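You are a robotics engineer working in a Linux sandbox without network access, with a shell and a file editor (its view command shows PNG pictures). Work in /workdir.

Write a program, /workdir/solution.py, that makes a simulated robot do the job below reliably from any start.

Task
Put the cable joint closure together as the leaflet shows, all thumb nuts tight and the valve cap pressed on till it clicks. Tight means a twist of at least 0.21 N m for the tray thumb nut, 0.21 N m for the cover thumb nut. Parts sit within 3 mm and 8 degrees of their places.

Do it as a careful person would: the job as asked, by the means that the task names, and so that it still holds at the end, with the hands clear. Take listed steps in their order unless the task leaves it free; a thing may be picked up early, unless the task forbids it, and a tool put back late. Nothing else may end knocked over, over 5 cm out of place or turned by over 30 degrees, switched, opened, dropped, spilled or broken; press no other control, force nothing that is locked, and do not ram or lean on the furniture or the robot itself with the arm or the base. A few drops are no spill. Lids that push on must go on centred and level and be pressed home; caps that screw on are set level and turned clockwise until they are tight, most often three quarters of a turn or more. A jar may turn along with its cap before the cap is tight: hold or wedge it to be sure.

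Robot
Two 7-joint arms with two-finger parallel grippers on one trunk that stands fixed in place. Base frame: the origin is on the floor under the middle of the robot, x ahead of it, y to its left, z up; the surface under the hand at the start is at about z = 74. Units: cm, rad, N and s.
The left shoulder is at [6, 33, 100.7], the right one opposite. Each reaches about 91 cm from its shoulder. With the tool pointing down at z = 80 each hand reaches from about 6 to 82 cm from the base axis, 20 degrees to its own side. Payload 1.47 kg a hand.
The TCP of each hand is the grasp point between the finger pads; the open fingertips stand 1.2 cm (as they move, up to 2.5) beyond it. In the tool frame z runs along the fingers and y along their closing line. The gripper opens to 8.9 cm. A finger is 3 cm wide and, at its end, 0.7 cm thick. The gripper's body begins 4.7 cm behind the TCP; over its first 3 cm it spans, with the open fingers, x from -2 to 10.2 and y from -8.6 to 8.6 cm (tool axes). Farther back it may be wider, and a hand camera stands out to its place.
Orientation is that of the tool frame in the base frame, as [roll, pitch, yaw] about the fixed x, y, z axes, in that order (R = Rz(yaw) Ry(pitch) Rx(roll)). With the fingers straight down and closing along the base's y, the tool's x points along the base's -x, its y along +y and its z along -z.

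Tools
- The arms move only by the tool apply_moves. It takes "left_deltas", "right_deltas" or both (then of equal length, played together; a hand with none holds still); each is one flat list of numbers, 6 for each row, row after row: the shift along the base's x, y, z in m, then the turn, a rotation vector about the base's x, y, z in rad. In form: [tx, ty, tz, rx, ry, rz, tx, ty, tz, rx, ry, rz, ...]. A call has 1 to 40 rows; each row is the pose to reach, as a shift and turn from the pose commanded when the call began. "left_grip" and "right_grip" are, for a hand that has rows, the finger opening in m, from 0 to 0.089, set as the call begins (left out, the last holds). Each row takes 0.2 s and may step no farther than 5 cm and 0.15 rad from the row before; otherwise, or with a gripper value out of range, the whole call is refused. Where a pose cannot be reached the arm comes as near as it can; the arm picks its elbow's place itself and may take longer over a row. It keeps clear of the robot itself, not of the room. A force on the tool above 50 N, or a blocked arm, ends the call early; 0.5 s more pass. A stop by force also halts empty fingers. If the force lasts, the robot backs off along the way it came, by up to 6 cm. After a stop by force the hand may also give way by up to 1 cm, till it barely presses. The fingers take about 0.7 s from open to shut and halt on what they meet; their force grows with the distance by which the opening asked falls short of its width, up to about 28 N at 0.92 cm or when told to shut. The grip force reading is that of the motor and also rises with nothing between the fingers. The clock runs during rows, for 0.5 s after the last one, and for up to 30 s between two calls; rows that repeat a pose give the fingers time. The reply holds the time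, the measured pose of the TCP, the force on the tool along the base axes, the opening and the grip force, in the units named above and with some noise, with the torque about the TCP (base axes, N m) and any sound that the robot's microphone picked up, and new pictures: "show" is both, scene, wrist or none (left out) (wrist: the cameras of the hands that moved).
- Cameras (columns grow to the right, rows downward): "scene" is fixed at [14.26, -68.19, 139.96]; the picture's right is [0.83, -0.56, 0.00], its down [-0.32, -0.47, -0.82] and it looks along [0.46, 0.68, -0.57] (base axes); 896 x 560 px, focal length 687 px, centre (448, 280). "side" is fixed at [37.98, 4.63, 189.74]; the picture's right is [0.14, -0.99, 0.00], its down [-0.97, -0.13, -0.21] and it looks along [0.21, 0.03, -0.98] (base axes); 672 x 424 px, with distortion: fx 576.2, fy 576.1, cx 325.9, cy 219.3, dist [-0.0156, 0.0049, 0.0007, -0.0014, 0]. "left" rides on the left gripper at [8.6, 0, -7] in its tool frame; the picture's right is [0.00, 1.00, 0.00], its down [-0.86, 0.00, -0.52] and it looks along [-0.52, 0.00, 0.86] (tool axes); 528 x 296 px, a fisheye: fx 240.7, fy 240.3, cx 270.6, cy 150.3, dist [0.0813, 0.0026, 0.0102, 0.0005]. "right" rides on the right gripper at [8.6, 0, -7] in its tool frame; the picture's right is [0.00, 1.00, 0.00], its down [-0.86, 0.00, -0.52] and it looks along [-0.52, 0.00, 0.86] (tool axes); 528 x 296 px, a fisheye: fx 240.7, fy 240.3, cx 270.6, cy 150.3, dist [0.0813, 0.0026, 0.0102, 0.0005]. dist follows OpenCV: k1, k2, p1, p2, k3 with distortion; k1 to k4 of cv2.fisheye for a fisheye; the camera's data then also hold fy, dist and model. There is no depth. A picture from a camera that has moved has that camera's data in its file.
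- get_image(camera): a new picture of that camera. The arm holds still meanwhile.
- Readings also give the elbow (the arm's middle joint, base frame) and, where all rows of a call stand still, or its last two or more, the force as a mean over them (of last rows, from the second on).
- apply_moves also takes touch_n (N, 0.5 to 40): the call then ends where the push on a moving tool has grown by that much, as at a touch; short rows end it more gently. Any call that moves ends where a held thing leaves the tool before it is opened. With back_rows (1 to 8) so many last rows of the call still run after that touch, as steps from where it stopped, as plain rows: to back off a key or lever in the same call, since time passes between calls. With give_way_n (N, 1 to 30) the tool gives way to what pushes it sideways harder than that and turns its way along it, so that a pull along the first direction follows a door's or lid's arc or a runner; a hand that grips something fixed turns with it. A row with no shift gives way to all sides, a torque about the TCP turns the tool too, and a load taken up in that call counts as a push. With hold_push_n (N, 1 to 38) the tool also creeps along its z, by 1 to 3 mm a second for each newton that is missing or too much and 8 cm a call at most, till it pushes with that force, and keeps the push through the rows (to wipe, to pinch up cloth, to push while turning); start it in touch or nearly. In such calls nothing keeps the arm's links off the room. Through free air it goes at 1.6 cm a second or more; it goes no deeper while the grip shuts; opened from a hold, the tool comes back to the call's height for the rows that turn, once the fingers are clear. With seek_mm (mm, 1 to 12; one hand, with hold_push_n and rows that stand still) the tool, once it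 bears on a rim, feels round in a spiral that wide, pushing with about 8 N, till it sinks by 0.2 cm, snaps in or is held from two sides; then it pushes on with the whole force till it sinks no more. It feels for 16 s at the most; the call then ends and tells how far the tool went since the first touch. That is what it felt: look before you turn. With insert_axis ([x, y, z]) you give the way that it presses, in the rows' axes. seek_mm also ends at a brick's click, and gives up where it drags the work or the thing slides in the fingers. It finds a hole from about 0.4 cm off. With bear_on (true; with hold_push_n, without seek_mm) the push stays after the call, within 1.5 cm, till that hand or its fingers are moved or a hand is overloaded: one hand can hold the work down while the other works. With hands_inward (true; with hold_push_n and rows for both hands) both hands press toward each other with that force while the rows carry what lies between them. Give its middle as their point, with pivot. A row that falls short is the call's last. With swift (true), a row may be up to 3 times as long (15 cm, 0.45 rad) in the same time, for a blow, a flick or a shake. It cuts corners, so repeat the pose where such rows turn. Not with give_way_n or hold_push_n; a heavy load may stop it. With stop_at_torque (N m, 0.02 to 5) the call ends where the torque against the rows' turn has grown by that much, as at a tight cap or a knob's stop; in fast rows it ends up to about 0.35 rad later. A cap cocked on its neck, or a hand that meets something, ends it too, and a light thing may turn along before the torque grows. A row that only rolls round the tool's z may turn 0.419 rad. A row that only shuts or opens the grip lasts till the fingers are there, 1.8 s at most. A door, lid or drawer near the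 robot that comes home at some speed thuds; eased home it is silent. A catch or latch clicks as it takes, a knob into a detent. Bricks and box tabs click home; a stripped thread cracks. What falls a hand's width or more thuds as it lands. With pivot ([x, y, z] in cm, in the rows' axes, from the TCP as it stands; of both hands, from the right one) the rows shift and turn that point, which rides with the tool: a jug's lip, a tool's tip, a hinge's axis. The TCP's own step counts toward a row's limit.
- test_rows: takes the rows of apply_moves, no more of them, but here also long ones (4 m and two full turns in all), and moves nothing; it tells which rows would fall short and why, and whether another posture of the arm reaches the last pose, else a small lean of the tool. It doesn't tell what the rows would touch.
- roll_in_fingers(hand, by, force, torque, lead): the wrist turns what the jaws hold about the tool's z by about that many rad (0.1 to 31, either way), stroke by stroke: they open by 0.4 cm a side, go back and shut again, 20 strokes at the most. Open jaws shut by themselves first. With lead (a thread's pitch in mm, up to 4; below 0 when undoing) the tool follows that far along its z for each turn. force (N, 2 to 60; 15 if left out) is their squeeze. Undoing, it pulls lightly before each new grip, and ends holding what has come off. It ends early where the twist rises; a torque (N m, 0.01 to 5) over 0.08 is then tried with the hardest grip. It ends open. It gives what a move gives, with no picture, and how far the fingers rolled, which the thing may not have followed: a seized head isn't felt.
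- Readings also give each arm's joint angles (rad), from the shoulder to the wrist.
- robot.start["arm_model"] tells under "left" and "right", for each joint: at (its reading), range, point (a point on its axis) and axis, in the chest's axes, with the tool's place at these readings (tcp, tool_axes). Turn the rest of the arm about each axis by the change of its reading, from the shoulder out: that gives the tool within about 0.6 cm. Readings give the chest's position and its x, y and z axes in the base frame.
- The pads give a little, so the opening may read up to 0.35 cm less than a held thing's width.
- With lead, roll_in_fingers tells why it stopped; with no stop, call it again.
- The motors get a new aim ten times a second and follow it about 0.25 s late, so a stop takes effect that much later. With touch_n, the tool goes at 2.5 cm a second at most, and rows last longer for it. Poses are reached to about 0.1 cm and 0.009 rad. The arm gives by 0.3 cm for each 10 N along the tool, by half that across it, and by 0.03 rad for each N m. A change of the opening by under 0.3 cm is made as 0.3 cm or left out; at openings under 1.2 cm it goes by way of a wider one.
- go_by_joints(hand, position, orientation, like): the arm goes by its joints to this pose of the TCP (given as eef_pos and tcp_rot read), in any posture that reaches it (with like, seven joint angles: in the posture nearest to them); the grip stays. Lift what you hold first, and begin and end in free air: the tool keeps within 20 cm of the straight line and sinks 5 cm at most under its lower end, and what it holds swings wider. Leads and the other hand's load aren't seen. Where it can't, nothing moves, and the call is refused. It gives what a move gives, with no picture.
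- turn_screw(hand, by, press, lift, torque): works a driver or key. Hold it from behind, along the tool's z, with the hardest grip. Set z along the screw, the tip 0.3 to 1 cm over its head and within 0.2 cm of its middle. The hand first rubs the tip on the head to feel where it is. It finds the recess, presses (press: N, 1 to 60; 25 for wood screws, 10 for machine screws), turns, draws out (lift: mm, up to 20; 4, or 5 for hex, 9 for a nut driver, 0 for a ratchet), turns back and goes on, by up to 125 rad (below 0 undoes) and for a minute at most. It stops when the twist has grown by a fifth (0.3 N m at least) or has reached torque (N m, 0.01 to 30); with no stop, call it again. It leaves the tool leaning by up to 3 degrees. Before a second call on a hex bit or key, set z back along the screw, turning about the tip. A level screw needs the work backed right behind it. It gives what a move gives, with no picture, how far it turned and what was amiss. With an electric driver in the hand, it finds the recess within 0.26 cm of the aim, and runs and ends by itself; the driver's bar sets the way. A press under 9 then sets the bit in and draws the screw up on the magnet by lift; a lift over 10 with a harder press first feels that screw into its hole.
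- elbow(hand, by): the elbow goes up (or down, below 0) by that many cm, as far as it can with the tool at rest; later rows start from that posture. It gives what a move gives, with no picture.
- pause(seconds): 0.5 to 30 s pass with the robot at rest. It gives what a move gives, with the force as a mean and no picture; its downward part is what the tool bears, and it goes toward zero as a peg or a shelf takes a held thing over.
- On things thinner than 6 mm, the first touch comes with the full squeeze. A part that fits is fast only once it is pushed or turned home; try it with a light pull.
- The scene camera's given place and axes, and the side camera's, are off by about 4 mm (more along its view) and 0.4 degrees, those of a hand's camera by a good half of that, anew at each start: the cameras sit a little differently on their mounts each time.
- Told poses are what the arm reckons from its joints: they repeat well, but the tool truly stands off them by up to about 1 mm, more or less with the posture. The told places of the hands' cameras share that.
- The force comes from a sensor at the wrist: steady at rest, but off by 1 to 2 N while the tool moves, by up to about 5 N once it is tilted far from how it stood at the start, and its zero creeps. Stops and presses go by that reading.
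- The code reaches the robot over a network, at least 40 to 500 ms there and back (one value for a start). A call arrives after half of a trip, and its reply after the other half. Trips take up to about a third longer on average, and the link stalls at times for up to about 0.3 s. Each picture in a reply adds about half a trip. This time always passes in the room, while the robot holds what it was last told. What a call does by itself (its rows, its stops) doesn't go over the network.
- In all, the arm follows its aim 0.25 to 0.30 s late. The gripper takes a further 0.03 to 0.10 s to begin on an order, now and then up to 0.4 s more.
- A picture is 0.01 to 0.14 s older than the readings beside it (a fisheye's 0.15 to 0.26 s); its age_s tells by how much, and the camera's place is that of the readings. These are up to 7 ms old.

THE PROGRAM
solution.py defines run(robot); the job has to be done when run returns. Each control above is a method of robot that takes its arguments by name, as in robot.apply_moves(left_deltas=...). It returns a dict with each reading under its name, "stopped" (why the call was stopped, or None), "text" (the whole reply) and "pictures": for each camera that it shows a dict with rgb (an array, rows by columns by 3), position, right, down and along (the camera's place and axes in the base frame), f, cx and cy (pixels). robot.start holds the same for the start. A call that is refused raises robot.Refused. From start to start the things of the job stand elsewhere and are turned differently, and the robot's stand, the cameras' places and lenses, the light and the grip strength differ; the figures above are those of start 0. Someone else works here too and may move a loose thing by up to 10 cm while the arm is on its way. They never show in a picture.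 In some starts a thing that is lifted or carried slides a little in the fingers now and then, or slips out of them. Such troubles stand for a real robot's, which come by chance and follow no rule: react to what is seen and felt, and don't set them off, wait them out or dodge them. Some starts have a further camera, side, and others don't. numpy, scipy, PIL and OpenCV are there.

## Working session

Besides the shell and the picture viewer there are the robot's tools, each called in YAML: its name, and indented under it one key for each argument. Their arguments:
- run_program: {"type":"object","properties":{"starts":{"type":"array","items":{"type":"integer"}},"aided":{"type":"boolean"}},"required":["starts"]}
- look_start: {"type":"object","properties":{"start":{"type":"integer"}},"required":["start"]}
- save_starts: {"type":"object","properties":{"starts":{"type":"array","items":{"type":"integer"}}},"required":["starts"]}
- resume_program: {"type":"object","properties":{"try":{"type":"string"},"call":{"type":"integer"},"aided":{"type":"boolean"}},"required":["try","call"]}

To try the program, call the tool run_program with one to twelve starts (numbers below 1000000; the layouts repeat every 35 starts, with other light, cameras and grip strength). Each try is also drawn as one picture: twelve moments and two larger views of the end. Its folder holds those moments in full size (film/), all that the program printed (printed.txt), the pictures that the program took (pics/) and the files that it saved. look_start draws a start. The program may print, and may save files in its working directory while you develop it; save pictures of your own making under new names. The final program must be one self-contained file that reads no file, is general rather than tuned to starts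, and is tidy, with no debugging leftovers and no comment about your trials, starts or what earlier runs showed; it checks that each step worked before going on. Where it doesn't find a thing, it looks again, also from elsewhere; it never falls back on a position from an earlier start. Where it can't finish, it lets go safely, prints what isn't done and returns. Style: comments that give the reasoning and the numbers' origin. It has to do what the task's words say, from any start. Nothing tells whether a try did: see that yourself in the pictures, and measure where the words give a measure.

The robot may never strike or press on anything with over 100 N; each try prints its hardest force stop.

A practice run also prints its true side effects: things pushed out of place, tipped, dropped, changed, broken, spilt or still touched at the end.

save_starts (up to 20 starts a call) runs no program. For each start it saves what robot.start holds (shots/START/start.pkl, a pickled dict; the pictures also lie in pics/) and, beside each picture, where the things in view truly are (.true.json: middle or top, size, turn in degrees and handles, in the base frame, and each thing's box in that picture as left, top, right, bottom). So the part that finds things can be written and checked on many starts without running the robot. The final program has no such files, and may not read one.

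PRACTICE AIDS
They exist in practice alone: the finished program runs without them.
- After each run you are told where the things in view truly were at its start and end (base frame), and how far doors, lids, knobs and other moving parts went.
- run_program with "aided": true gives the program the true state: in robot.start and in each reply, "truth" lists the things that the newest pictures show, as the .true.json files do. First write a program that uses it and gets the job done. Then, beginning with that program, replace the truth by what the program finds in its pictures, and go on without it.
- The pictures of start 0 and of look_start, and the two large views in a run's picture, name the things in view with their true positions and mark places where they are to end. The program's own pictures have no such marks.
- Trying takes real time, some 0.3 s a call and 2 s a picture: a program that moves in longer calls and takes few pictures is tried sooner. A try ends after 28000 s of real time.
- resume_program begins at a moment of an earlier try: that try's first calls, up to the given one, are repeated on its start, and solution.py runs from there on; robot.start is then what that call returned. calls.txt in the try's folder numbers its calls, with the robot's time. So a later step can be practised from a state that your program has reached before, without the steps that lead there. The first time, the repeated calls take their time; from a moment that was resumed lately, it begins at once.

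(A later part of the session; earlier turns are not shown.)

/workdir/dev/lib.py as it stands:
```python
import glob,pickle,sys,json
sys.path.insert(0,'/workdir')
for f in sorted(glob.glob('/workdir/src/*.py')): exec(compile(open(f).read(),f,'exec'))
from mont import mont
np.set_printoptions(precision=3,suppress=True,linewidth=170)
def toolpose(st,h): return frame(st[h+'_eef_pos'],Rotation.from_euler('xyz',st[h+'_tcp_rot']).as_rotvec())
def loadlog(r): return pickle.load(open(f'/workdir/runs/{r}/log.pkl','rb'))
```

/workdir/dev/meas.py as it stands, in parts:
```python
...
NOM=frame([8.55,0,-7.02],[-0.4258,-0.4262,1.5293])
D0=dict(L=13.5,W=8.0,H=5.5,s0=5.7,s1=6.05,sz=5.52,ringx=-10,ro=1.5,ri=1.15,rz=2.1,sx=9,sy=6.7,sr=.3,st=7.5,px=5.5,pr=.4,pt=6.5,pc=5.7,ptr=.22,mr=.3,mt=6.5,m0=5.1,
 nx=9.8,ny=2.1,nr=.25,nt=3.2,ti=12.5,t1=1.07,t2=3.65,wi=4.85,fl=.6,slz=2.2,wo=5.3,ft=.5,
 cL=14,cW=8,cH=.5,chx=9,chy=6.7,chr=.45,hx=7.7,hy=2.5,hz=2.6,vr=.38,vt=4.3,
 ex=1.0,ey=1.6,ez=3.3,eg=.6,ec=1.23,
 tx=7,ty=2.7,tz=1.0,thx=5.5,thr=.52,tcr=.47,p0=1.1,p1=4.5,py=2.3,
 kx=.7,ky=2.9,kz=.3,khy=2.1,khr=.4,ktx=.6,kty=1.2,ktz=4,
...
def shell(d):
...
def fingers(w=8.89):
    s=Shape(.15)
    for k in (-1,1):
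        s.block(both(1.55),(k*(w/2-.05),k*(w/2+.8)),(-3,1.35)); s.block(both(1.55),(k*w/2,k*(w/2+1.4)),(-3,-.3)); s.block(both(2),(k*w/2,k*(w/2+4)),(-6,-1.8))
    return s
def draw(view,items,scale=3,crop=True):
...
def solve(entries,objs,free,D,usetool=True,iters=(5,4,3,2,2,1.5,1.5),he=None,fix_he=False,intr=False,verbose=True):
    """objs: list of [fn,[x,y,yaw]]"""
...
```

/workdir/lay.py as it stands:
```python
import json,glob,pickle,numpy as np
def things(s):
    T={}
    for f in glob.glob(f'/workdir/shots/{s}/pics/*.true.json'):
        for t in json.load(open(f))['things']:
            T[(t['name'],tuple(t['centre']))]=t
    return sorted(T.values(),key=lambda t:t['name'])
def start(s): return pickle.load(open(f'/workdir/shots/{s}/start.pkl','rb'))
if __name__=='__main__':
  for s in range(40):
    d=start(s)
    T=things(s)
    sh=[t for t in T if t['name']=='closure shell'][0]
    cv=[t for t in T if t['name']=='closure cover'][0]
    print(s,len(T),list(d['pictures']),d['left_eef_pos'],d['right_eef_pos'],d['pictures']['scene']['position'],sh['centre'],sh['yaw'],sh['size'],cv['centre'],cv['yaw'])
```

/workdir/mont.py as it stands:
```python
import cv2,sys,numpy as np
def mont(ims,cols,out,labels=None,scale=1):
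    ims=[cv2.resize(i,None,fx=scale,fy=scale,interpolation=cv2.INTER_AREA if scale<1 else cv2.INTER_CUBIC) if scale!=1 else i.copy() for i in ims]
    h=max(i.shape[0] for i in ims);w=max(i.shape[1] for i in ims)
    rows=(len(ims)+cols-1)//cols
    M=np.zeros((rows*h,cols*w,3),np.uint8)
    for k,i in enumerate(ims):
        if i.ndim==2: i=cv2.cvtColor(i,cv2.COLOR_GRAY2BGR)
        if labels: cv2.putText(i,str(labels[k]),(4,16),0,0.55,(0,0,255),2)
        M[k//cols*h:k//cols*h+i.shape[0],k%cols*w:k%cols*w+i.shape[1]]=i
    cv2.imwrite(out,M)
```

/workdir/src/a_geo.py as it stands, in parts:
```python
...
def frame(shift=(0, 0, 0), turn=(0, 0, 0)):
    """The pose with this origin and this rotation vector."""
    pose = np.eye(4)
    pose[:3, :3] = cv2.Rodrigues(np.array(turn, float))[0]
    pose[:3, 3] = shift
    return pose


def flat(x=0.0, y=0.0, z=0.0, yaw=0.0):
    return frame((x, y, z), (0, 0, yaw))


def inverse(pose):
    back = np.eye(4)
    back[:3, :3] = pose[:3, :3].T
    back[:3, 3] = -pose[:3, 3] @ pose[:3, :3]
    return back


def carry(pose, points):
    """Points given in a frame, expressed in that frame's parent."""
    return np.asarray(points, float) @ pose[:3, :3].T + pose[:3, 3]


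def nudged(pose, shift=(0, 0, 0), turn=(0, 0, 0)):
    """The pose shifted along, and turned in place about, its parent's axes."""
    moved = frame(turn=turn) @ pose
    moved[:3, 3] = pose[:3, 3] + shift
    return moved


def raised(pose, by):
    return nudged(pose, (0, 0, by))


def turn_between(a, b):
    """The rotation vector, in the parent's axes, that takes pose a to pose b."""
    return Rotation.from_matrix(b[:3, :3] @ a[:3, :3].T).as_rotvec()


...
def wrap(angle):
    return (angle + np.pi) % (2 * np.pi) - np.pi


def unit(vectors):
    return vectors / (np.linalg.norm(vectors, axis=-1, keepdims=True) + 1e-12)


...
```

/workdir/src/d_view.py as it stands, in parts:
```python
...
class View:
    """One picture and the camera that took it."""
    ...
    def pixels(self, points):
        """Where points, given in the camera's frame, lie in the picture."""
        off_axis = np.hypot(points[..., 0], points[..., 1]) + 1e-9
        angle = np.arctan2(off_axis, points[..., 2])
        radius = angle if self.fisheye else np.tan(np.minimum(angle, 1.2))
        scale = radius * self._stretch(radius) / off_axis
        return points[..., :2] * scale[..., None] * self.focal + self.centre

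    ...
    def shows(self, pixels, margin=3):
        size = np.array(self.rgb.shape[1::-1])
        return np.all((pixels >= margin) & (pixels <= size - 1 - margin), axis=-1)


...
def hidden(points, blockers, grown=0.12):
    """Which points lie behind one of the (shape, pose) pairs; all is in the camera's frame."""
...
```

```bash
cd /workdir; cat >> dev/meas.py <<'E'
D0.update(L=13.45,W=7.95,H=5.8,s0=5.44,s1=5.76,sr=.3,sr2=.2,mr=.3,nt=3.4,t1=1.0,t2=3.7,wi=4.8,wt=4.82,tH=5.8,wo=5.3)
E
cat > dev/m2.py <<'E'
exec(open('/workdir/dev/meas.py').read())
L=loadlog('005_start0')
he=np.r_[-0.025,0.027,0.292,0.0001,-0.0035,0.0044,0,-1.732,-0.313,0.673]
r=np.radians
objs=[[cover,[56.2,45.1,r(-6)]],[seal,[39.9,24.2,r(11)]],[seal,[72.3,18.6,r(164)]],[nut,[46.6,12.6,0]],[cart,[39.1,1,0]],[shell,[58.77,12.98,r(-89.1)]]]
free='cL cW cH chx chy chr hx hy hz vr vt ex ey ez eg ec ur uz uh u0 dr dz d1 dr0'.split()
x,d,views,obs,pv=solve(L,objs,free,D0,he=he,fix_he=True,iters=(4,3,2,2,1.5,1.5))
ims=[draw(views[o[0]],[o[7]],6) for o in obs if (o[0],o[1]) in ((18,1),(19,1),(20,1),(21,3),(20,3),(12,4),(7,2))]
L=loadlog('004_start0')[22:29]+[e for e in loadlog('006_start0') if e['cam']=='right']
objs=[[shell,[58.77,12.98,r(-89.1)]],[tray,[56,-19.4,r(-7)]],[tray,[72.6,-18.8,r(-4)]],[tray,[58.5,-10.5,r(1)]],[tray,[62.3,-35.9,r(-178)]],[link,[75.1,-40.1,r(-135)]],[cap,[68.15,-4.55,0]],[seal,[73.6,-10,r(50)]],[cart,[39.1,1,0]]]
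free='tx ty tz thx thr tcr p0 p1 py kx ky kz khy khr ktx kty ktz ar az'.split()
x,_,views,obs,pv=solve(L,objs,[],d,iters=(6,4,3))
x,d,views,obs,pv=solve(L,objs,free,d,he=x[:10],iters=(3,2,2,1.5,1.5),intr=True)
ims+=[draw(views[o[0]],[o[7]],4) for o in obs if (o[0],o[1]) in ((4,5),(3,6),(0,8))]
mont(ims,4,'v/a.png')
im=L[6]['pic']['rgb'][...,::-1]
cv2.imwrite('v/b.png',cv2.resize((255*(np.hstack([im[170:,110:240],loadlog('005_start0')[18]['pic']['rgb'][170:,70:200,::-1]])/255.)**.55).astype(np.uint8),None,fx=6,fy=6,interpolation=cv2.INTER_CUBIC))
E
time python3 dev/m2.py
```

```text
med res 0.198 he [-0.025  0.027  0.292] [0.0001, -0.0035, 0.0044] z 0.0 intr [-1.732 -0.313  0.673]
[('cover', 56.19, 45.05, -5.7), ('seal', 39.94, 24.2, 10.3), ('seal', 72.24, 18.59, 163.3), ('nut', 46.63, 12.61, -0.2), ('cart', 39.04, 1.03, 0.0), ('shell', 58.77, 12.98, -89.1)]
{'cL': 13.973, 'cW': 7.976, 'cH': 0.682, 'chx': 8.994, 'chy': 6.598, 'chr': 0.42, 'hx': 7.495, 'hy': 2.483, 'hz': 3.018, 'vr': 0.204, 'vt': 4.289, 'ex': 1.004, 'ey': 1.569, 'ez': 3.337, 'eg': 0.562, 'ec': 1.203, 'ur': 1.33, 'uz': 1.566, 'uh': 0.306, 'u0': 0.585, 'dr': 0.993, 'dz': 4.53, 'd1': 3.605, 'dr0': 0.943}
per view std [0.0414, 0.0143, 0.0, 0.0006]
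med res 0.409 he [-0.027 -0.044  0.046] [-0.0028, 0.0007, -0.0] z -0.0 intr [0. 0. 0.]
[('shell', 58.81, 13.09, -89.1), ('tray', 56.03, -19.3, -6.8), ('tray', 72.66, -18.73, -3.8), ('tray', 58.51, -10.4, 0.9), ('tray', 62.27, -35.86, -178.4), ('link', 75.15, -39.99, -135.3), ('cap', 68.21, -4.62, -0.0), ('seal', 73.68, -9.93, 49.9), ('cart', 38.97, 1.09, 0.0)]
{}
per view std [0.0503, 0.0615, 0.0116, 0.0022]
med res 0.207 he [-0.027 -0.126  0.076] [-0.0018, -0.002, -0.0017] z -0.0 intr [-1.111 -0.876  0.169]
[('shell', 58.74, 13.06, -89.0), ('tray', 56.0, -19.33, -6.7), ('tray', 72.61, -18.71, -3.6), ('tray', 58.48, -10.42, 1.0), ('tray', 62.26, -35.88, -178.2), ('link', 75.1, -40.05, -135.2), ('cap', 68.18, -4.6, -0.0), ('seal', 73.63, -9.96, 49.8), ('cart', 38.97, 1.02, 0.0)]
{'tx': 6.998, 'ty': 2.7, 'tz': 0.939, 'thx': 5.505, 'thr': 0.48, 'tcr': 0.409, 'p0': 1.01, 'p1': 4.605, 'py': 2.302, 'kx': 0.697, 'ky': 2.922, 'kz': 0.41, 'khy': 2.121, 'khr': 0.383, 'ktx': 0.607, 'kty': 1.147, 'ktz': 4.07, 'ar': 0.775, 'az': 1.666}
per view std [0.0295, 0.0218, 0.0199, 0.0017]
real	0m11.050s
user	0m12.721s
sys	0m0.176s
```

View /workdir/v/a.png

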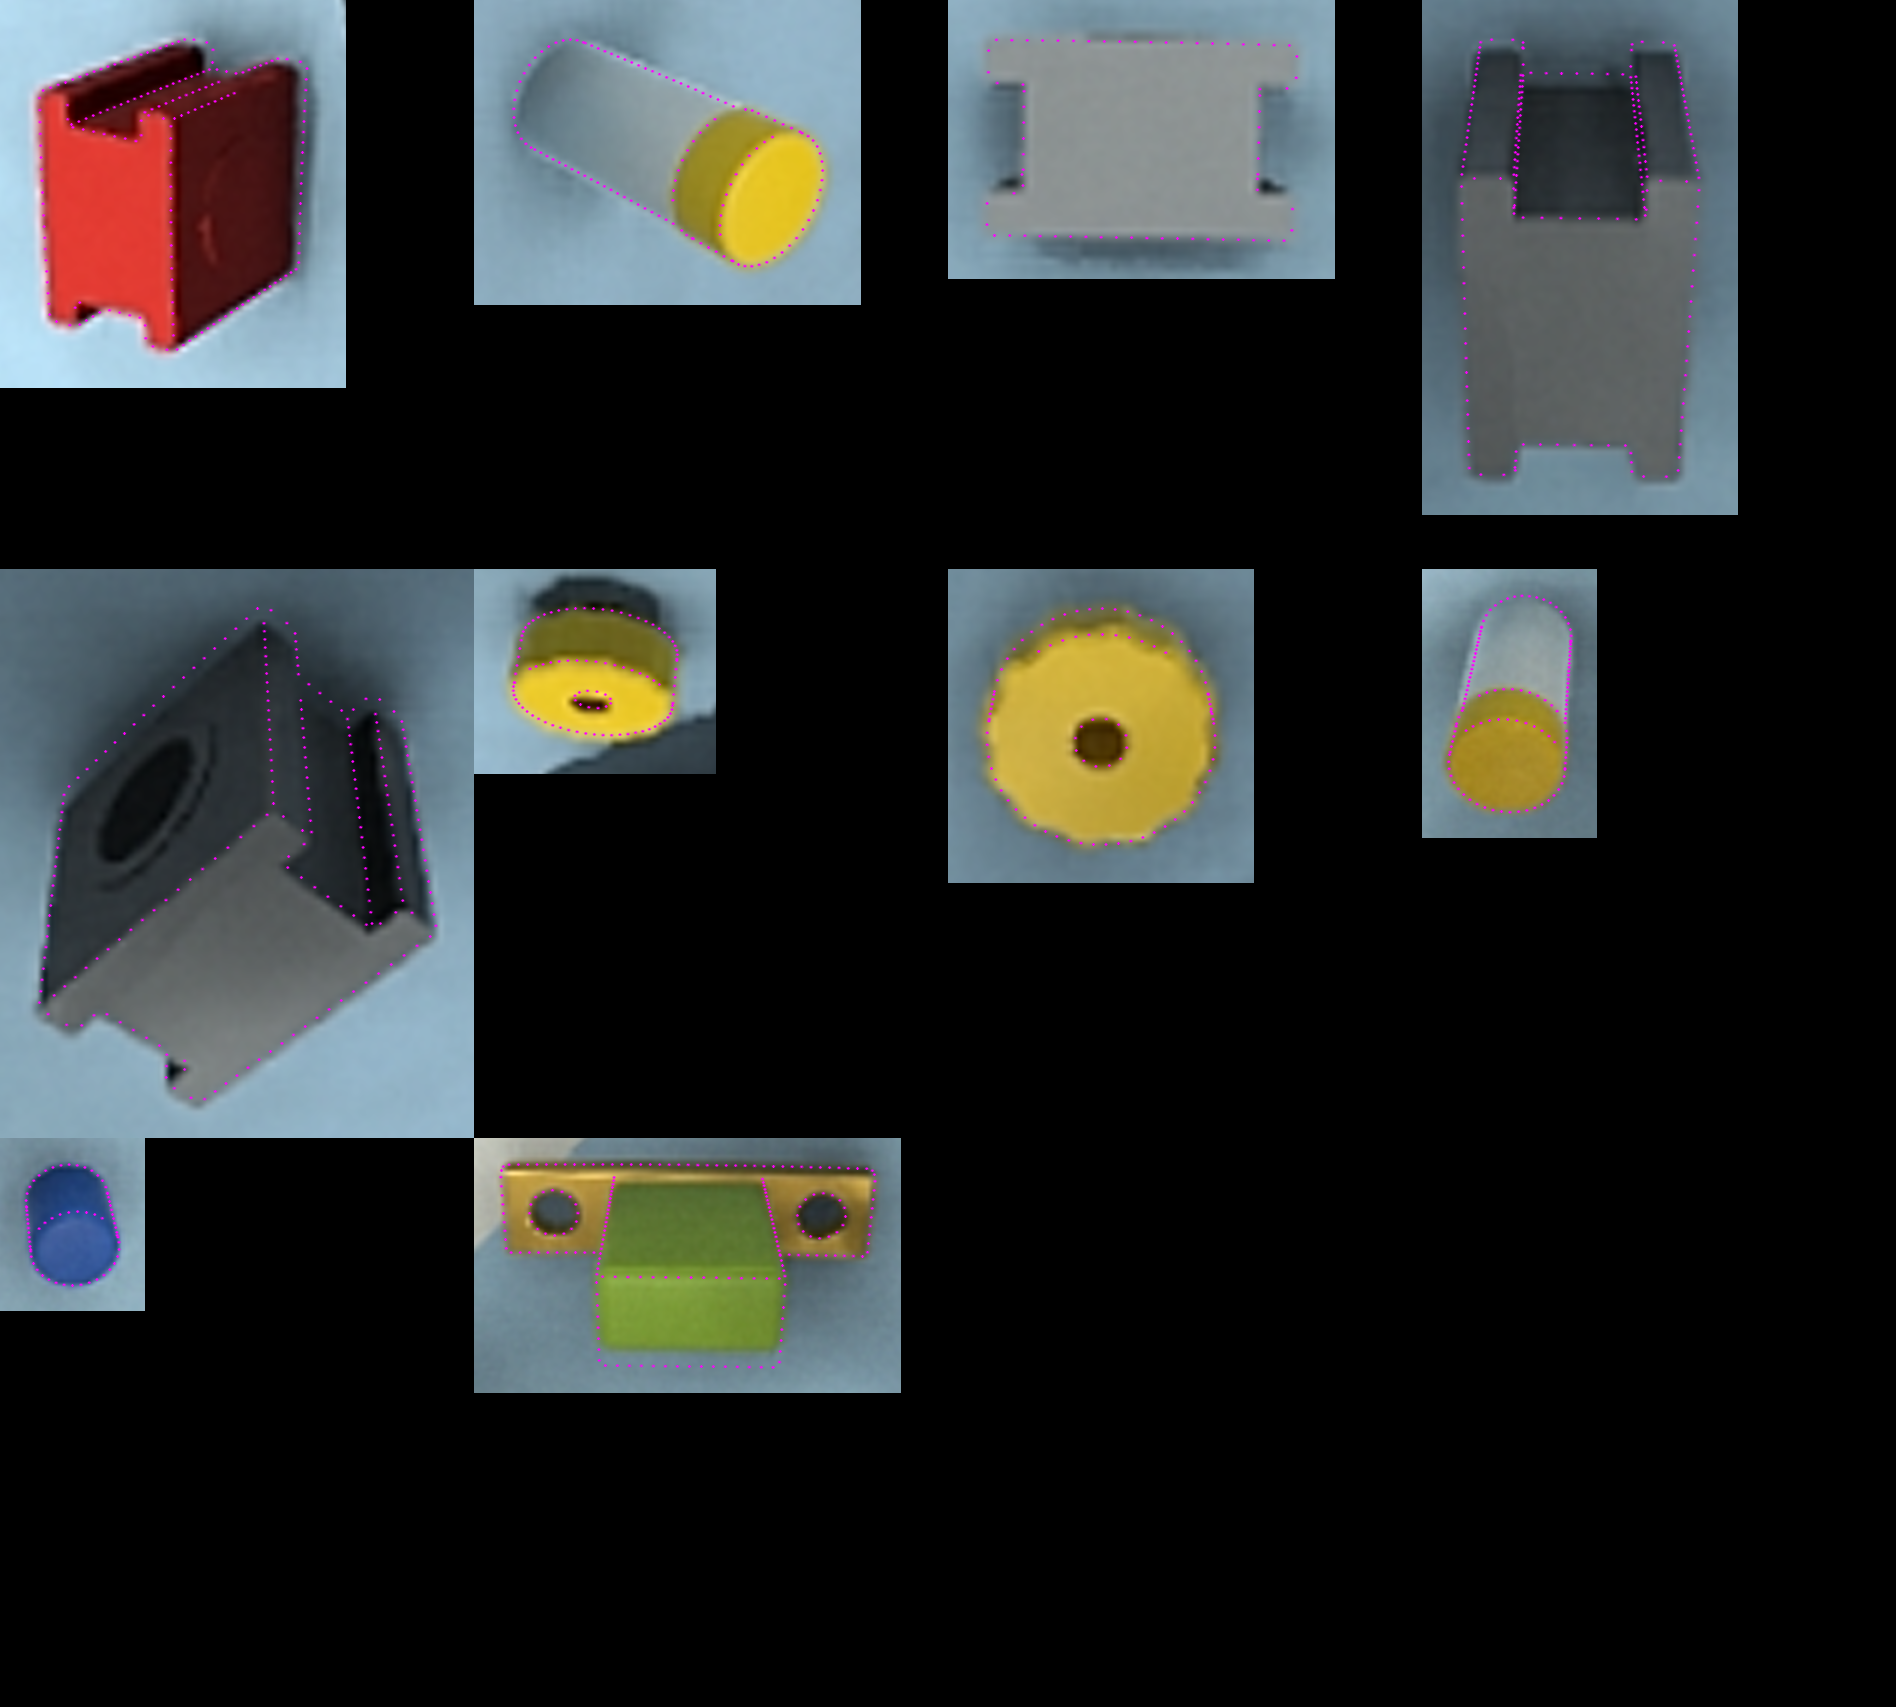

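View /workdir/v/b.png

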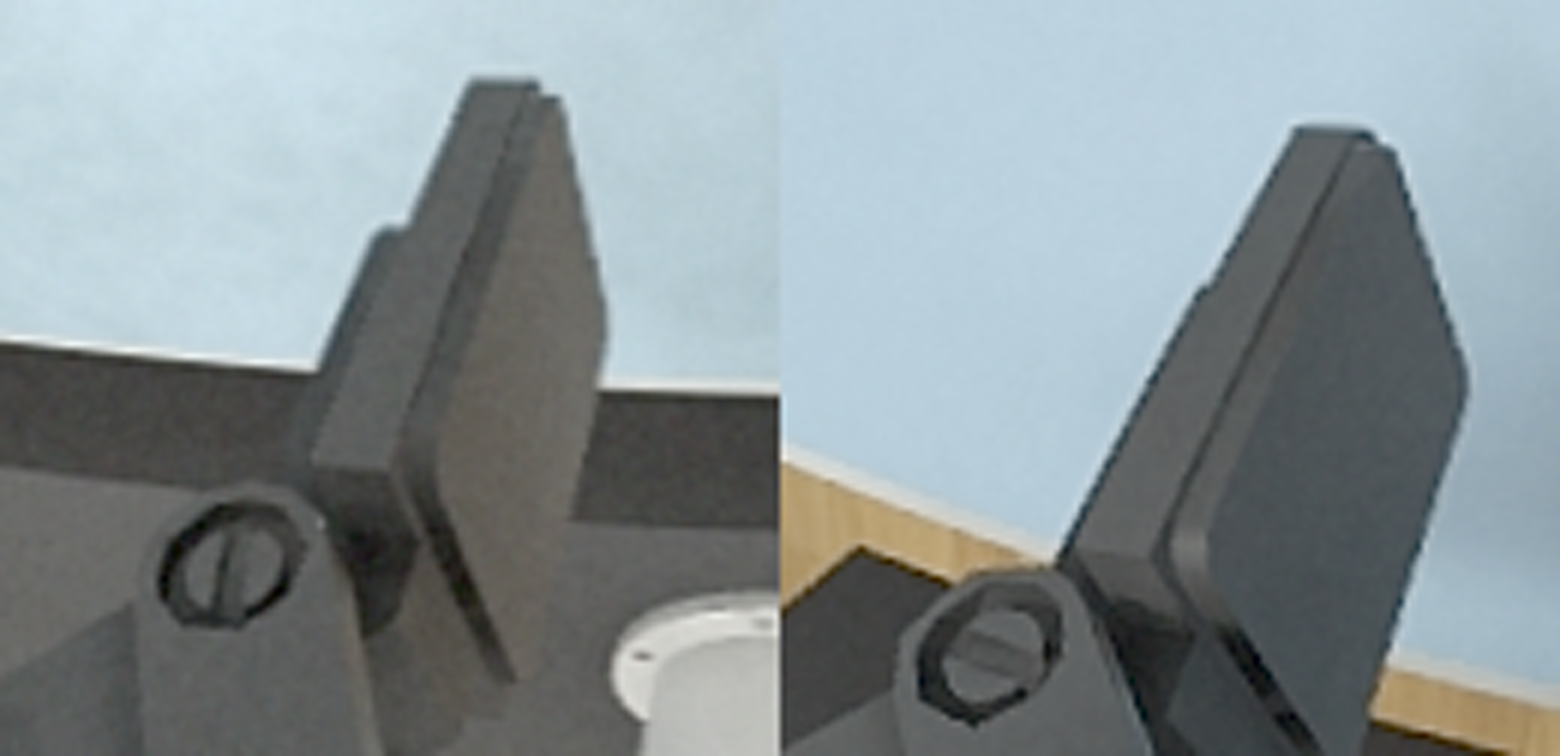

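```bash
cd /workdir; cat > dev/col.py <<'E'
exec(open('/workdir/dev/meas.py').read())
from lay import things,start
import collections
S=collections.defaultdict(list)
pts={'cable seal':[(0,0,3.3),(0,0,.9)],'blanking seal':[(0,0,3.3),(0,0,.9)],'desiccant cartridge':[(0,0,4.5),(0,0,1.2)],'earth link':[(0,0,3.9),(0,0,2)],'splice tray':[(6,1.6,1),(-6,-1.6,1)],'tray lid':[(3,1,1.4)],
'closure cover':[(10,3,.7),(-4,0,3)],'closure shell':[(3,7,5.8),(3,5.6,5.8)],'tray thumb nut':[(.8,0,1.6),(-.8,0,1.6)],'cover thumb nut':[(.8,0,1.6),(-.8,0,1.6)]}
sh=shell(D0); mats=[]
def pics():
    for s in (0,3,5,8,14,20):
        for e in loadlog(f'006_start{s}'):
            if e['cam'] in HANDS: yield s,e['pic']
    for s in range(40):
        for h in HANDS: yield s,start(s)['pictures'][h]
for s,p in pics():
    v=View(p); T=things(s); B=inverse(v.pose)
    hsv=cv2.cvtColor(v.rgb/255,cv2.COLOR_RGB2HSV)
    m=(hsv[...,0]>180)&(hsv[...,0]<235)&(hsv[...,1]>.1)&(hsv[...,1]<.5)&(hsv[...,2]>.35)
    mat=np.median(v.rgb[m],0); mats.append(np.r_[mat,m.mean()])
    im=cv2.cvtColor(v.rgb/mat.astype(np.float32)*np.float32([.72,.88,1.0]),cv2.COLOR_RGB2HSV)
    t=[t for t in T if t['name']=='closure shell'][0]; bl=[(sh,B@flat(*t['centre'][:2],74,np.radians(t['yaw']))),(fingers(),inverse(NOM))]
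    S['mat',0]+=list(im[m][::3000])
    for t in T:
        for i,q in enumerate(pts[t['name']]):
            P=carry(B@flat(*t['centre'][:2],74,np.radians(t['yaw'])),[q]); uv=v.pixels(P)
            if v.shows(uv)[0] and not hidden(P,bl,.5)[0] and np.linalg.norm(P)<50:
                c=im[int(round(uv[0,1])),int(round(uv[0,0]))]; n=t['name']
                if n=='splice tray': n+=' '+('blue' if c[0]>190 and c[0]<270 else 'green' if 90<c[0]<190 else 'or/br'); i=0
                S[n,i].append(c)
print(np.percentile(mats,[0,5,50,95,100],axis=0))
for k in sorted(S):
    a=np.array(S[k]); a[a[:,0]>320,0]-=360; print(k,len(a),*[np.percentile(a[:,j],[3,15,50,85,97]).round(2 if j else 0).tolist() for j in range(3)])
a=np.array(S['splice tray or/br',0]); print(np.histogram2d(a[:,1],a[:,2],[np.arange(.2,1.01,.1),np.arange(.2,1.6,.1)])[0].astype(int))
mont([e['pic']['rgb'][...,::-1] for s in (3,8,14) for e in loadlog(f'006_start{s}')[8:11]],3,'v/a.png',scale=1.2)
E
python3 dev/col.py | sed 's/0000000[0-9]*//g;s/9999999[0-9]*/9/g'
```

```text
[[100.    124.    144.      0.284]
 [109.    136.95  158.9     0.371]
 [141.5   173.    194.      0.521]
 [172.1   204.2   226.05    0.647]
 [197.    226.    242.      0.675]]
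('blanking seal', 0) 93 [-0.0, 1.0, 2.0, 3.0, 3.0] [0.7, 0.74, 0.76, 0.79, 0.8] [0.76, 0.85, 0.96, 1.01, 1.05]
('blanking seal', 1) 75 [-2.0, -1.0, 2.0, 3.0, 3.0] [0.69, 0.74, 0.77, 0.81, 0.85] [0.31, 0.36, 0.62, 0.9, 0.96]
('cable seal', 0) 116 [198.0, 201.0, 207.0, 214.0, 217.0] [0.05, 0.06, 0.07, 0.09, 0.11] [0.67, 0.72, 0.79, 0.82, 0.84]
('cable seal', 1) 109 [197.0, 202.0, 208.0, 214.0, 217.0] [0.06, 0.07, 0.13, 0.22, 0.23] [0.25, 0.31, 0.5, 0.76, 0.8]
('closure cover', 0) 32 [194.0, 202.0, 210.0, 219.0, 226.0] [0.06, 0.07, 0.09, 0.11, 0.13] [0.32, 0.36, 0.4, 0.43, 0.47]
('closure cover', 1) 46 [197.0, 205.0, 212.0, 223.0, 227.0] [0.06, 0.07, 0.08, 0.11, 0.13] [0.34, 0.39, 0.42, 0.47, 0.5]
('closure shell', 0) 58 [193.0, 207.0, 211.0, 220.0, 225.0] [0.06, 0.08, 0.1, 0.14, 0.19] [0.35, 0.39, 0.43, 0.46, 0.48]
('closure shell', 1) 65 [-2.0, 12.0, 15.0, 17.0, 234.0] [0.03, 0.23, 0.39, 0.49, 0.52] [0.42, 0.48, 0.63, 0.8, 0.9]
('cover thumb nut', 0) 119 [46.0, 47.0, 49.0, 51.0, 55.0] [0.38, 0.55, 0.68, 0.76, 0.82] [0.92, 1.0, 1.15, 1.23, 1.31]
('cover thumb nut', 1) 121 [46.0, 48.0, 49.0, 53.0, 62.0] [0.21, 0.47, 0.66, 0.75, 0.8] [0.92, 0.98, 1.14, 1.22, 1.31]
('desiccant cartridge', 0) 41 [47.0, 48.0, 49.0, 55.0, 63.0] [0.46, 0.6, 0.74, 0.79, 0.81] [0.97, 1.05, 1.16, 1.26, 1.28]
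('desiccant cartridge', 1) 35 [48.0, 52.0, 200.0, 205.0, 207.0] [0.1, 0.14, 0.19, 0.59, 0.68] [0.64, 0.69, 0.75, 0.85, 1.15]
('earth link', 0) 47 [79.0, 80.0, 81.0, 84.0, 87.0] [0.47, 0.49, 0.56, 0.6, 0.61] [0.73, 0.8, 0.88, 0.91, 0.97]
('earth link', 1) 47 [80.0, 81.0, 90.0, 98.0, 105.0] [0.37, 0.46, 0.55, 0.6, 0.63] [0.4, 0.43, 0.49, 0.87, 0.92]
('mat', 0) 3872 [201.0, 204.0, 206.0, 207.0, 209.0] [0.12, 0.27, 0.28, 0.3, 0.32] [0.65, 0.86, 1.0, 1.09, 1.14]
('splice tray blue', 0) 100 [219.0, 220.0, 220.0, 221.0, 222.0] [0.53, 0.57, 0.63, 0.68, 0.71] [0.79, 0.88, 0.97, 1.01, 1.04]
('splice tray green', 0) 76 [131.0, 132.0, 133.0, 135.0, 138.0] [0.36, 0.47, 0.55, 0.58, 0.6] [0.62, 0.71, 0.77, 0.8, 0.87]
('splice tray or/br', 0) 161 [18.0, 20.0, 22.0, 24.0, 27.0] [0.3, 0.35, 0.46, 0.72, 0.79] [0.51, 0.62, 0.69, 1.17, 1.23]
('tray lid', 0) 12 [61.0, 81.0, 128.0, 194.0, 225.0] [0.01, 0.01, 0.02, 0.05, 0.08] [1.13, 1.16, 1.23, 1.25, 1.29]
('tray thumb nut', 0) 34 [43.0, 44.0, 46.0, 57.0, 69.0] [0.12, 0.19, 0.48, 0.58, 0.61] [0.6, 0.73, 0.89, 1.18, 1.43]
('tray thumb nut', 1) 34 [44.0, 44.0, 46.0, 51.0, 60.0] [0.15, 0.44, 0.57, 0.62, 0.62] [0.61, 0.72, 0.89, 1.21, 1.41]
[[ 0  0  0  0  3  2  0  0  0  0  0  0  0]
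 [ 0  0  0  5 24 15  0  0  0  0  0  0  0]
 [ 0  0  0  6 41  3  0  0  0  0  0  0  0]
 [ 0  0  3  4  8  0  0  0  1  1  0  0  0]
 [ 0  0  0  0  0  0  0  0  1  8  4  0  0]
 [ 0  0  0  0  0  0  0  1  3 15 10  0  0]
 [ 0  0  0  0  0  0  0  0  1  1  1  0  0]
 [ 0  0  0  0  0  0  0  0  0  0  0  0  0]]
```

View /workdir/v/a.png

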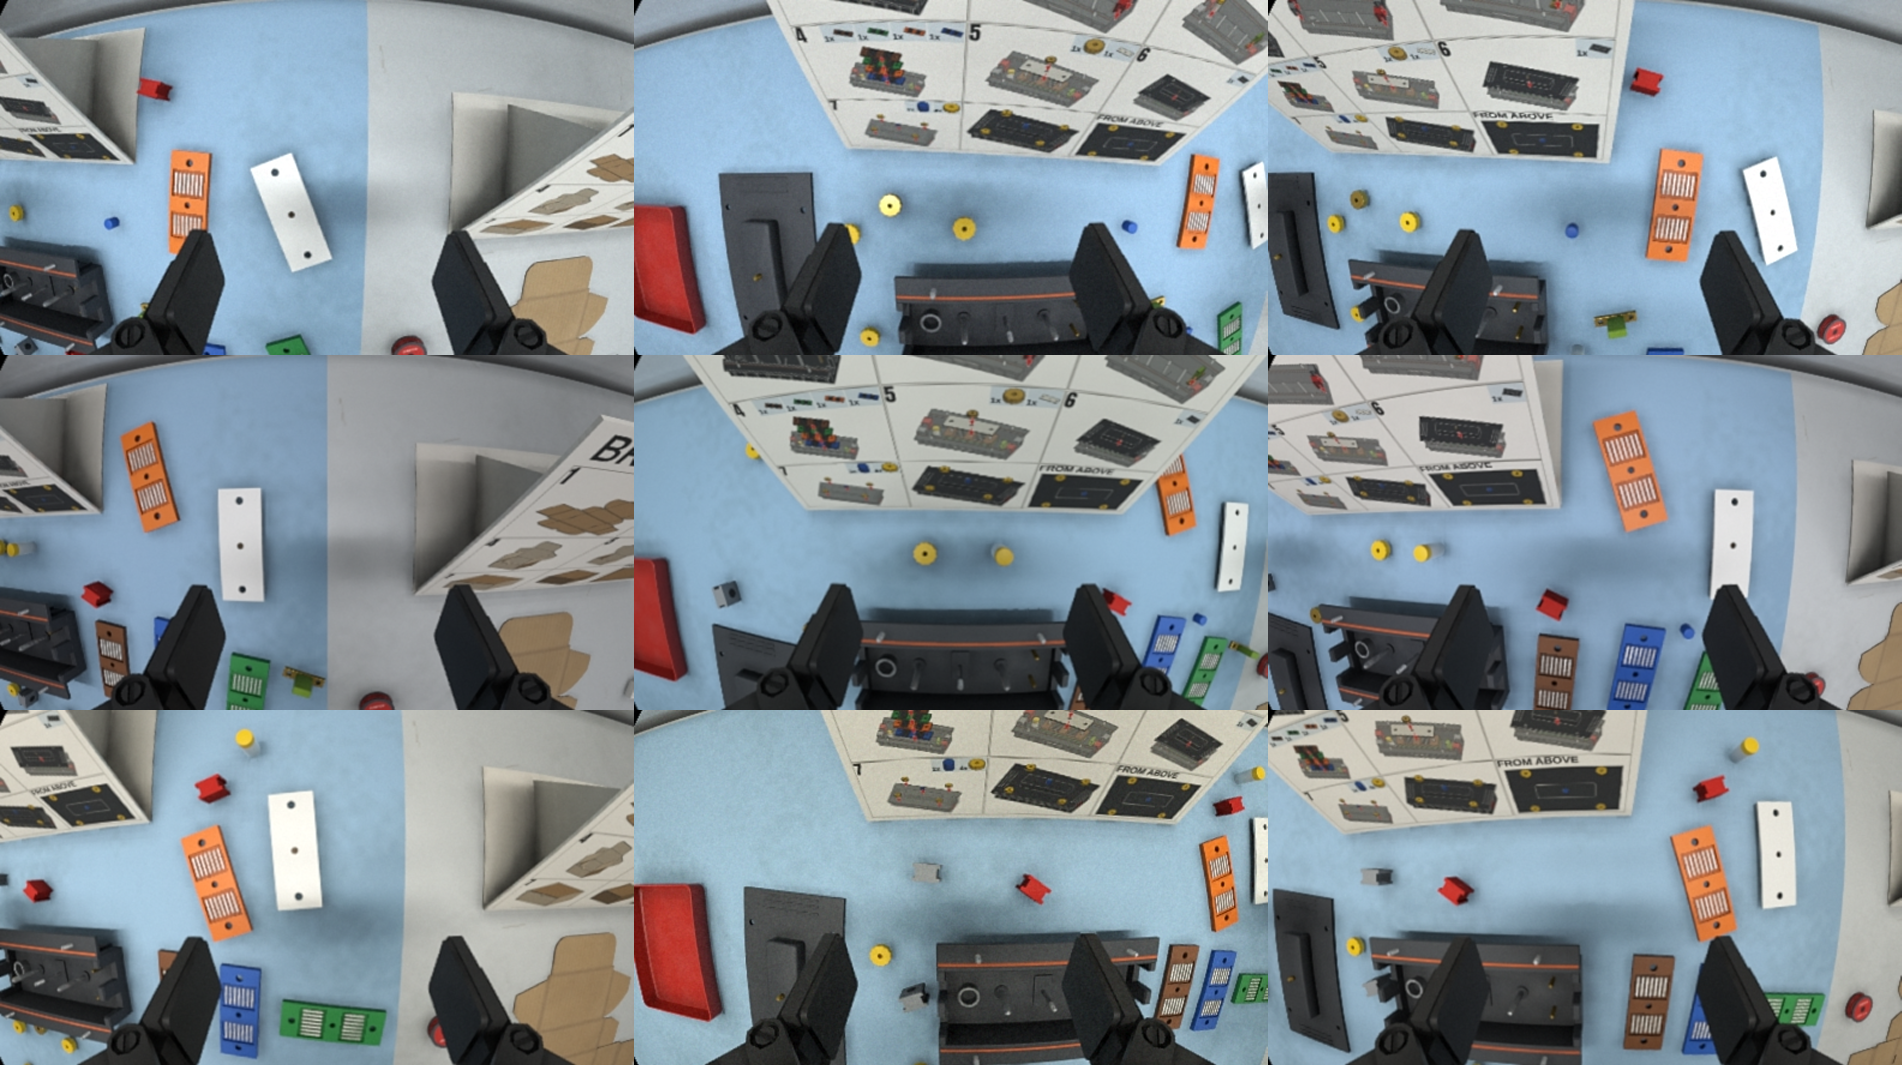

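```bash
cd /workdir; cat > src/f_arm.py <<'E'
# ------------------------------------------------------------------------------------------------
# Arms
# ------------------------------------------------------------------------------------------------

DOWN = frame(turn=(np.pi, 0, 0))    # fingers down, camera on the +x side
ROW_SHIFT, ROW_TURN = 4.5, 0.145    # just inside apply_moves' 5 cm and 0.15 rad a row


def finger_length(opening):
    """TCP to fingertips.  They swing on 5.5 cm links: 1.2 cm when open, 2.5 cm at most."""
    return np.sqrt(5.5 ** 2 - (opening / 2 - 0.9) ** 2) - 3.0


def lean_and_yaw(tool):
    """A tool pose as a yaw of the downward tool, then a lean about a level axis."""
    axis = np.cross((0, 0, -1), tool[:3, 2])
    lean = unit(axis) * np.arccos(np.clip(-tool[2, 2], -1, 1))
    upright = frame(turn=-lean) @ tool
    return lean, np.arctan2(upright[1, 0], upright[0, 0])


class Arm:
    """One arm: its latest readings, what it can reach, and straight moves between poses."""

    def __init__(self, robot, hand):
        self.robot, self.hand = robot, hand
        chest = frame(robot.start["chest position"])
        chest[:3, :3] = np.array(robot.start["chest axes"]).T
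        self.shoulder = carry(chest, robot.start["arm_model"][hand]["point"][0])
        self.read(robot.start)
        self.aim = self.pose

    def read(self, reply):
        value = {key[len(self.hand) + 1:]: reply[key] for key in reply if key.startswith(self.hand)}
        self.pose = frame(value["eef_pos"], Rotation.from_euler("xyz", value["tcp_rot"]).as_rotvec())
        self.opening = value["width"]
        self.force = np.array(value["contact_force"])
        self.torque = np.array(value["wrist_torque"])
        self.joints = np.array(value["joint angles"])
        return reply

    def bearing(self, tool):
        x, y = tool[:2, 3] - self.shoulder[:2]
        return np.arctan2(y, x)

    def path(self, waypoints, step):
        """Row poses along straight lines; the wrist turns the way that avoids its end stop."""
        here, rows = self.aim, []
        lean, yaw = lean_and_yaw(here)
        wound = self.bearing(here) + self.joints[6] * np.sign(self.shoulder[1])
        yaw = wound + wrap(yaw - wound)
        for there in waypoints:
            new_lean, new_yaw = lean_and_yaw(there)
            if abs(wrap(new_yaw - yaw)) < 0.3:
                new_yaw = yaw + wrap(new_yaw - yaw)
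            else:
                new_yaw = self.bearing(there) + wrap(new_yaw - self.bearing(there))
            shift = there[:3, 3] - here[:3, 3]
            turn = abs(new_yaw - yaw) + np.linalg.norm(new_lean - lean)
            count = max(1, int(np.ceil(max(np.linalg.norm(shift) / step, turn / ROW_TURN))))
            for t in np.arange(1, count + 1) / count:
                rows.append(frame(here[:3, 3] + t * shift, lean + t * (new_lean - lean))
                            @ flat(yaw=yaw + t * (new_yaw - yaw)) @ DOWN)
            here, lean, yaw = there, new_lean, new_yaw
        return rows

    def move(self, *waypoints, opening=None, step=ROW_SHIFT, **options):
        """Go through the waypoints.  Returns the reply of the last call made."""
        rows = self.path(waypoints, step)
        if opening is not None:
            options[self.hand + "_grip"] = float(np.clip(opening, 0, 8.9)) / 100
        for first in range(0, len(rows), 40):
            some = rows[first:first + 40]
            deltas = [np.r_[(row[:3, 3] - self.aim[:3, 3]) / 100, turn_between(self.aim, row)]
                      for row in some]
            options[self.hand + "_deltas"] = np.concatenate(deltas).tolist()
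            reply = self.read(self.robot.apply_moves(**options))
            self.aim = self.pose if reply["stopped"] else some[-1]
            if reply["stopped"]:
                break
        return reply


E
cat > dev/spy.py <<'E'

import pickle as _pk, os as _os, time as _tm
class Spy:
    def __init__(s,r):
        s._r=r; s.start=r.start; s.Refused=r.Refused; s.log=[]; s.state={}; s.n=0; s.f=open('trace.txt','w'); s.t0=_tm.time(); s.tag=''
        s._keep(r.start)
    def _keep(s,o):
        s.state={**s.state,**{k:v for k,v in o.items() if k!='pictures'}}
        for c,p in o.get('pictures',{}).items():
            e=dict(tag=s.tag,cam=c,pic=p,state=s.state,call=s.n); print('    pic',len(s.log),c,s.tag,file=s.f); s.log.append(0)
            with open('log.pks','ab') as f: _pk.dump(e,f)
    def note(s,*a): print('#',*a,file=s.f,flush=True)
    def __getattr__(s,name):
        def call(**k):
            o=getattr(s._r,name)(**k); s.n+=1
            hs=[h for h in('left','right') if h+'_deltas' in k or k.get('hand')==h]
            kk={a:(f'{len(b)//6}x'+str([round(v*m,2) for v,m in zip(b[-6:],(100,100,100,1,1,1))]) if a.endswith('deltas') else (round(b,4) if isinstance(b,float) else b)) for a,b in k.items()}
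            print(s.n,f'[{_tm.time()-s.t0:.0f}] t={o.get("time_s")}',name if name!='apply_moves' else '',*[f'{a}={b}' for a,b in kk.items()],file=s.f)
            for h in hs:
                if h+'_eef_pos' in o: print('     ',f"p={o[h+'_eef_pos']} r={o[h+'_tcp_rot']} F={o[h+'_contact_force']} T={o[h+'_wrist_torque']} w={o[h+'_width']} g={o[h+'_finger_force']} q={[round(v,1) for v in o[h+'_joint angles']]}".replace(', ',','),file=s.f)
            ex=[l for l in o['text'].split('\n') if not l.startswith(('left_','right_','chest','time_s','taken'))]
            if ex or o['stopped']: print('      !!',o['stopped'],'|',' / '.join(l for l in ex if not (o['stopped'] and o['stopped'] in l)),file=s.f)
            s._keep(o); s.f.flush(); return o
        return call
E
cat >> dev/lib.py <<'E'
import os
def loadlog(r):
    if os.path.exists(f'/workdir/runs/{r}/log.pkl'): return pickle.load(open(f'/workdir/runs/{r}/log.pkl','rb'))
    L=[]
    with open(f'/workdir/runs/{r}/log.pks','rb') as f:
        try:
            while True: L.append(pickle.load(f))
        except (EOFError,pickle.UnpicklingError): return L
E
cat > dev/e5.py <<'E'
def run(robot):
    robot=Spy(robot); n=int(_os.getcwd().split('start')[-1]); r=np.radians
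    L,R=Arm(robot,'left'),Arm(robot,'right'); S=flat(58.76,13.02,74,r(-89.05))
    L.move(flat(45,45,98,0)@DOWN); R.move(flat(45,-35,98,0)@DOWN)
    def pick(a,P,w,tipz,yaw):
        G=flat(0,0,tipz+finger_length(w),yaw)@DOWN; T=P@G
        a.move(raised(T,12),raised(T,5),opening=w+1.4,show='wrist'); a.move(T,touch_n=6); a.move(T,opening=w-1); a.move(raised(T,11),show='wrist'); return G
    def show(a,b,G,yaw):
        s=1 if a is L else -1
        P=flat(45,-8,95,yaw); a.move(raised(a.aim,8),P@G)
        # other camera looks horizontally
        for el in (0,-0.5):
            al=np.array([0,s*np.cos(el),-np.sin(el)]); dn=np.array([0,-s*np.sin(el),-np.cos(el)])*-1; C=np.eye(4); C[:3,:3]=np.c_[np.cross(dn,al),dn,al]; C[:3,3]=P[:3,3]+(0,0,2)-al*19
            T=C@inverse(frame([8.55,0,-7.02],[-0.4258,-0.4262,1.5293]))
            b.move(nudged(T,(0,-s*6,0)),T,T,show='wrist')
        b.move(nudged(T,(0,-s*6,0)),flat(45,-s*38,98,0)@DOWN)
    def put(a,G,P,up,w,pushes=(3,8,15),free=True):
        T=P@G; a.move(raised(T,up+3),raised(T,up+1),raised(T,up+1),show='wrist')
        for f in pushes:
            a.move(raised(T,-.5),touch_n=f,step=.4)
        robot.get_image(camera=a.hand)
        if free: let(a,w)
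    def let(a,w):
        a.move(a.aim,opening=w+.5); a.move(raised(a.aim,8),show='wrist')
    def roll(a,**k): a.read(robot.roll_in_fingers(hand=a.hand,**k)); a.aim=a.pose; robot.get_image(camera=a.hand)
    if n==0:
        G=pick(L,flat(39.94,24.2,74,r(10.3)),2.0,1.7,np.pi/2); show(L,R,G,r(-90)); put(L,G,S@flat(-13,-2.35,2.4),3.4,2.0)
        G=pick(L,flat(39.02,1.03,74,0),2.0,3.0,0); show(L,R,G,r(-90)); put(L,G,S@flat(-9.8,0,.8,np.pi),6,2.0)
    if n==35:
        G=pick(R,flat(75.1,-40.05,74,r(-135.2)),1.2,2.6,np.pi/2); show(R,L,G,0); put(R,G,S@flat(9.8,0,.8),5,1.2)
        G=pick(R,flat(58.48,-10.42,74,r(1)),5.4,.15,0); show(R,L,G,r(90)); put(R,G,S@flat(0,0,1.2,np.pi),5.4,5.4)
    if n in(70,105):
        G=pick(L,flat(56.19,45.05,74,r(-5.7)),5.0,1.0,0); put(L,G,S@flat(0,0,5.8),1.7,5.0)
        if n==105:
            L.move(flat(45,45,98,0)@DOWN)
            G=pick(R,flat(68.18,-4.6,74,r(-90)),1.55,.4,0); show(R,L,G,r(90)); put(R,G,S@flat(0,0,8.8,r(90)),1.3,1.55,(3,8,12,15)); R.move(flat(45,-35,98,0)@DOWN)
        G=pick(L,flat(46.63,12.61,74,r(90)),2.7,.55,0)
        if n==70: show(L,R,G,r(-90))
        put(L,G,S@flat(-9,-6.6,6.5,r(90)),1,2.7,(3,),False)
        if n==70:
            for k in range(3): roll(L,by=12,lead=1,torque=.26)
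        else:
            L.move(*[L.aim@flat(yaw=.25*k) for k in range(1,7)],hold_push_n=4,show='wrist')
            for k in range(2): roll(L,by=31,lead=2,torque=.3)
        L.move(raised(L.aim,8),show='wrist')
E
cat src/a_geo.py src/f_arm.py dev/spy.py dev/e5.py > solution.py
```

```text
(no output)
```

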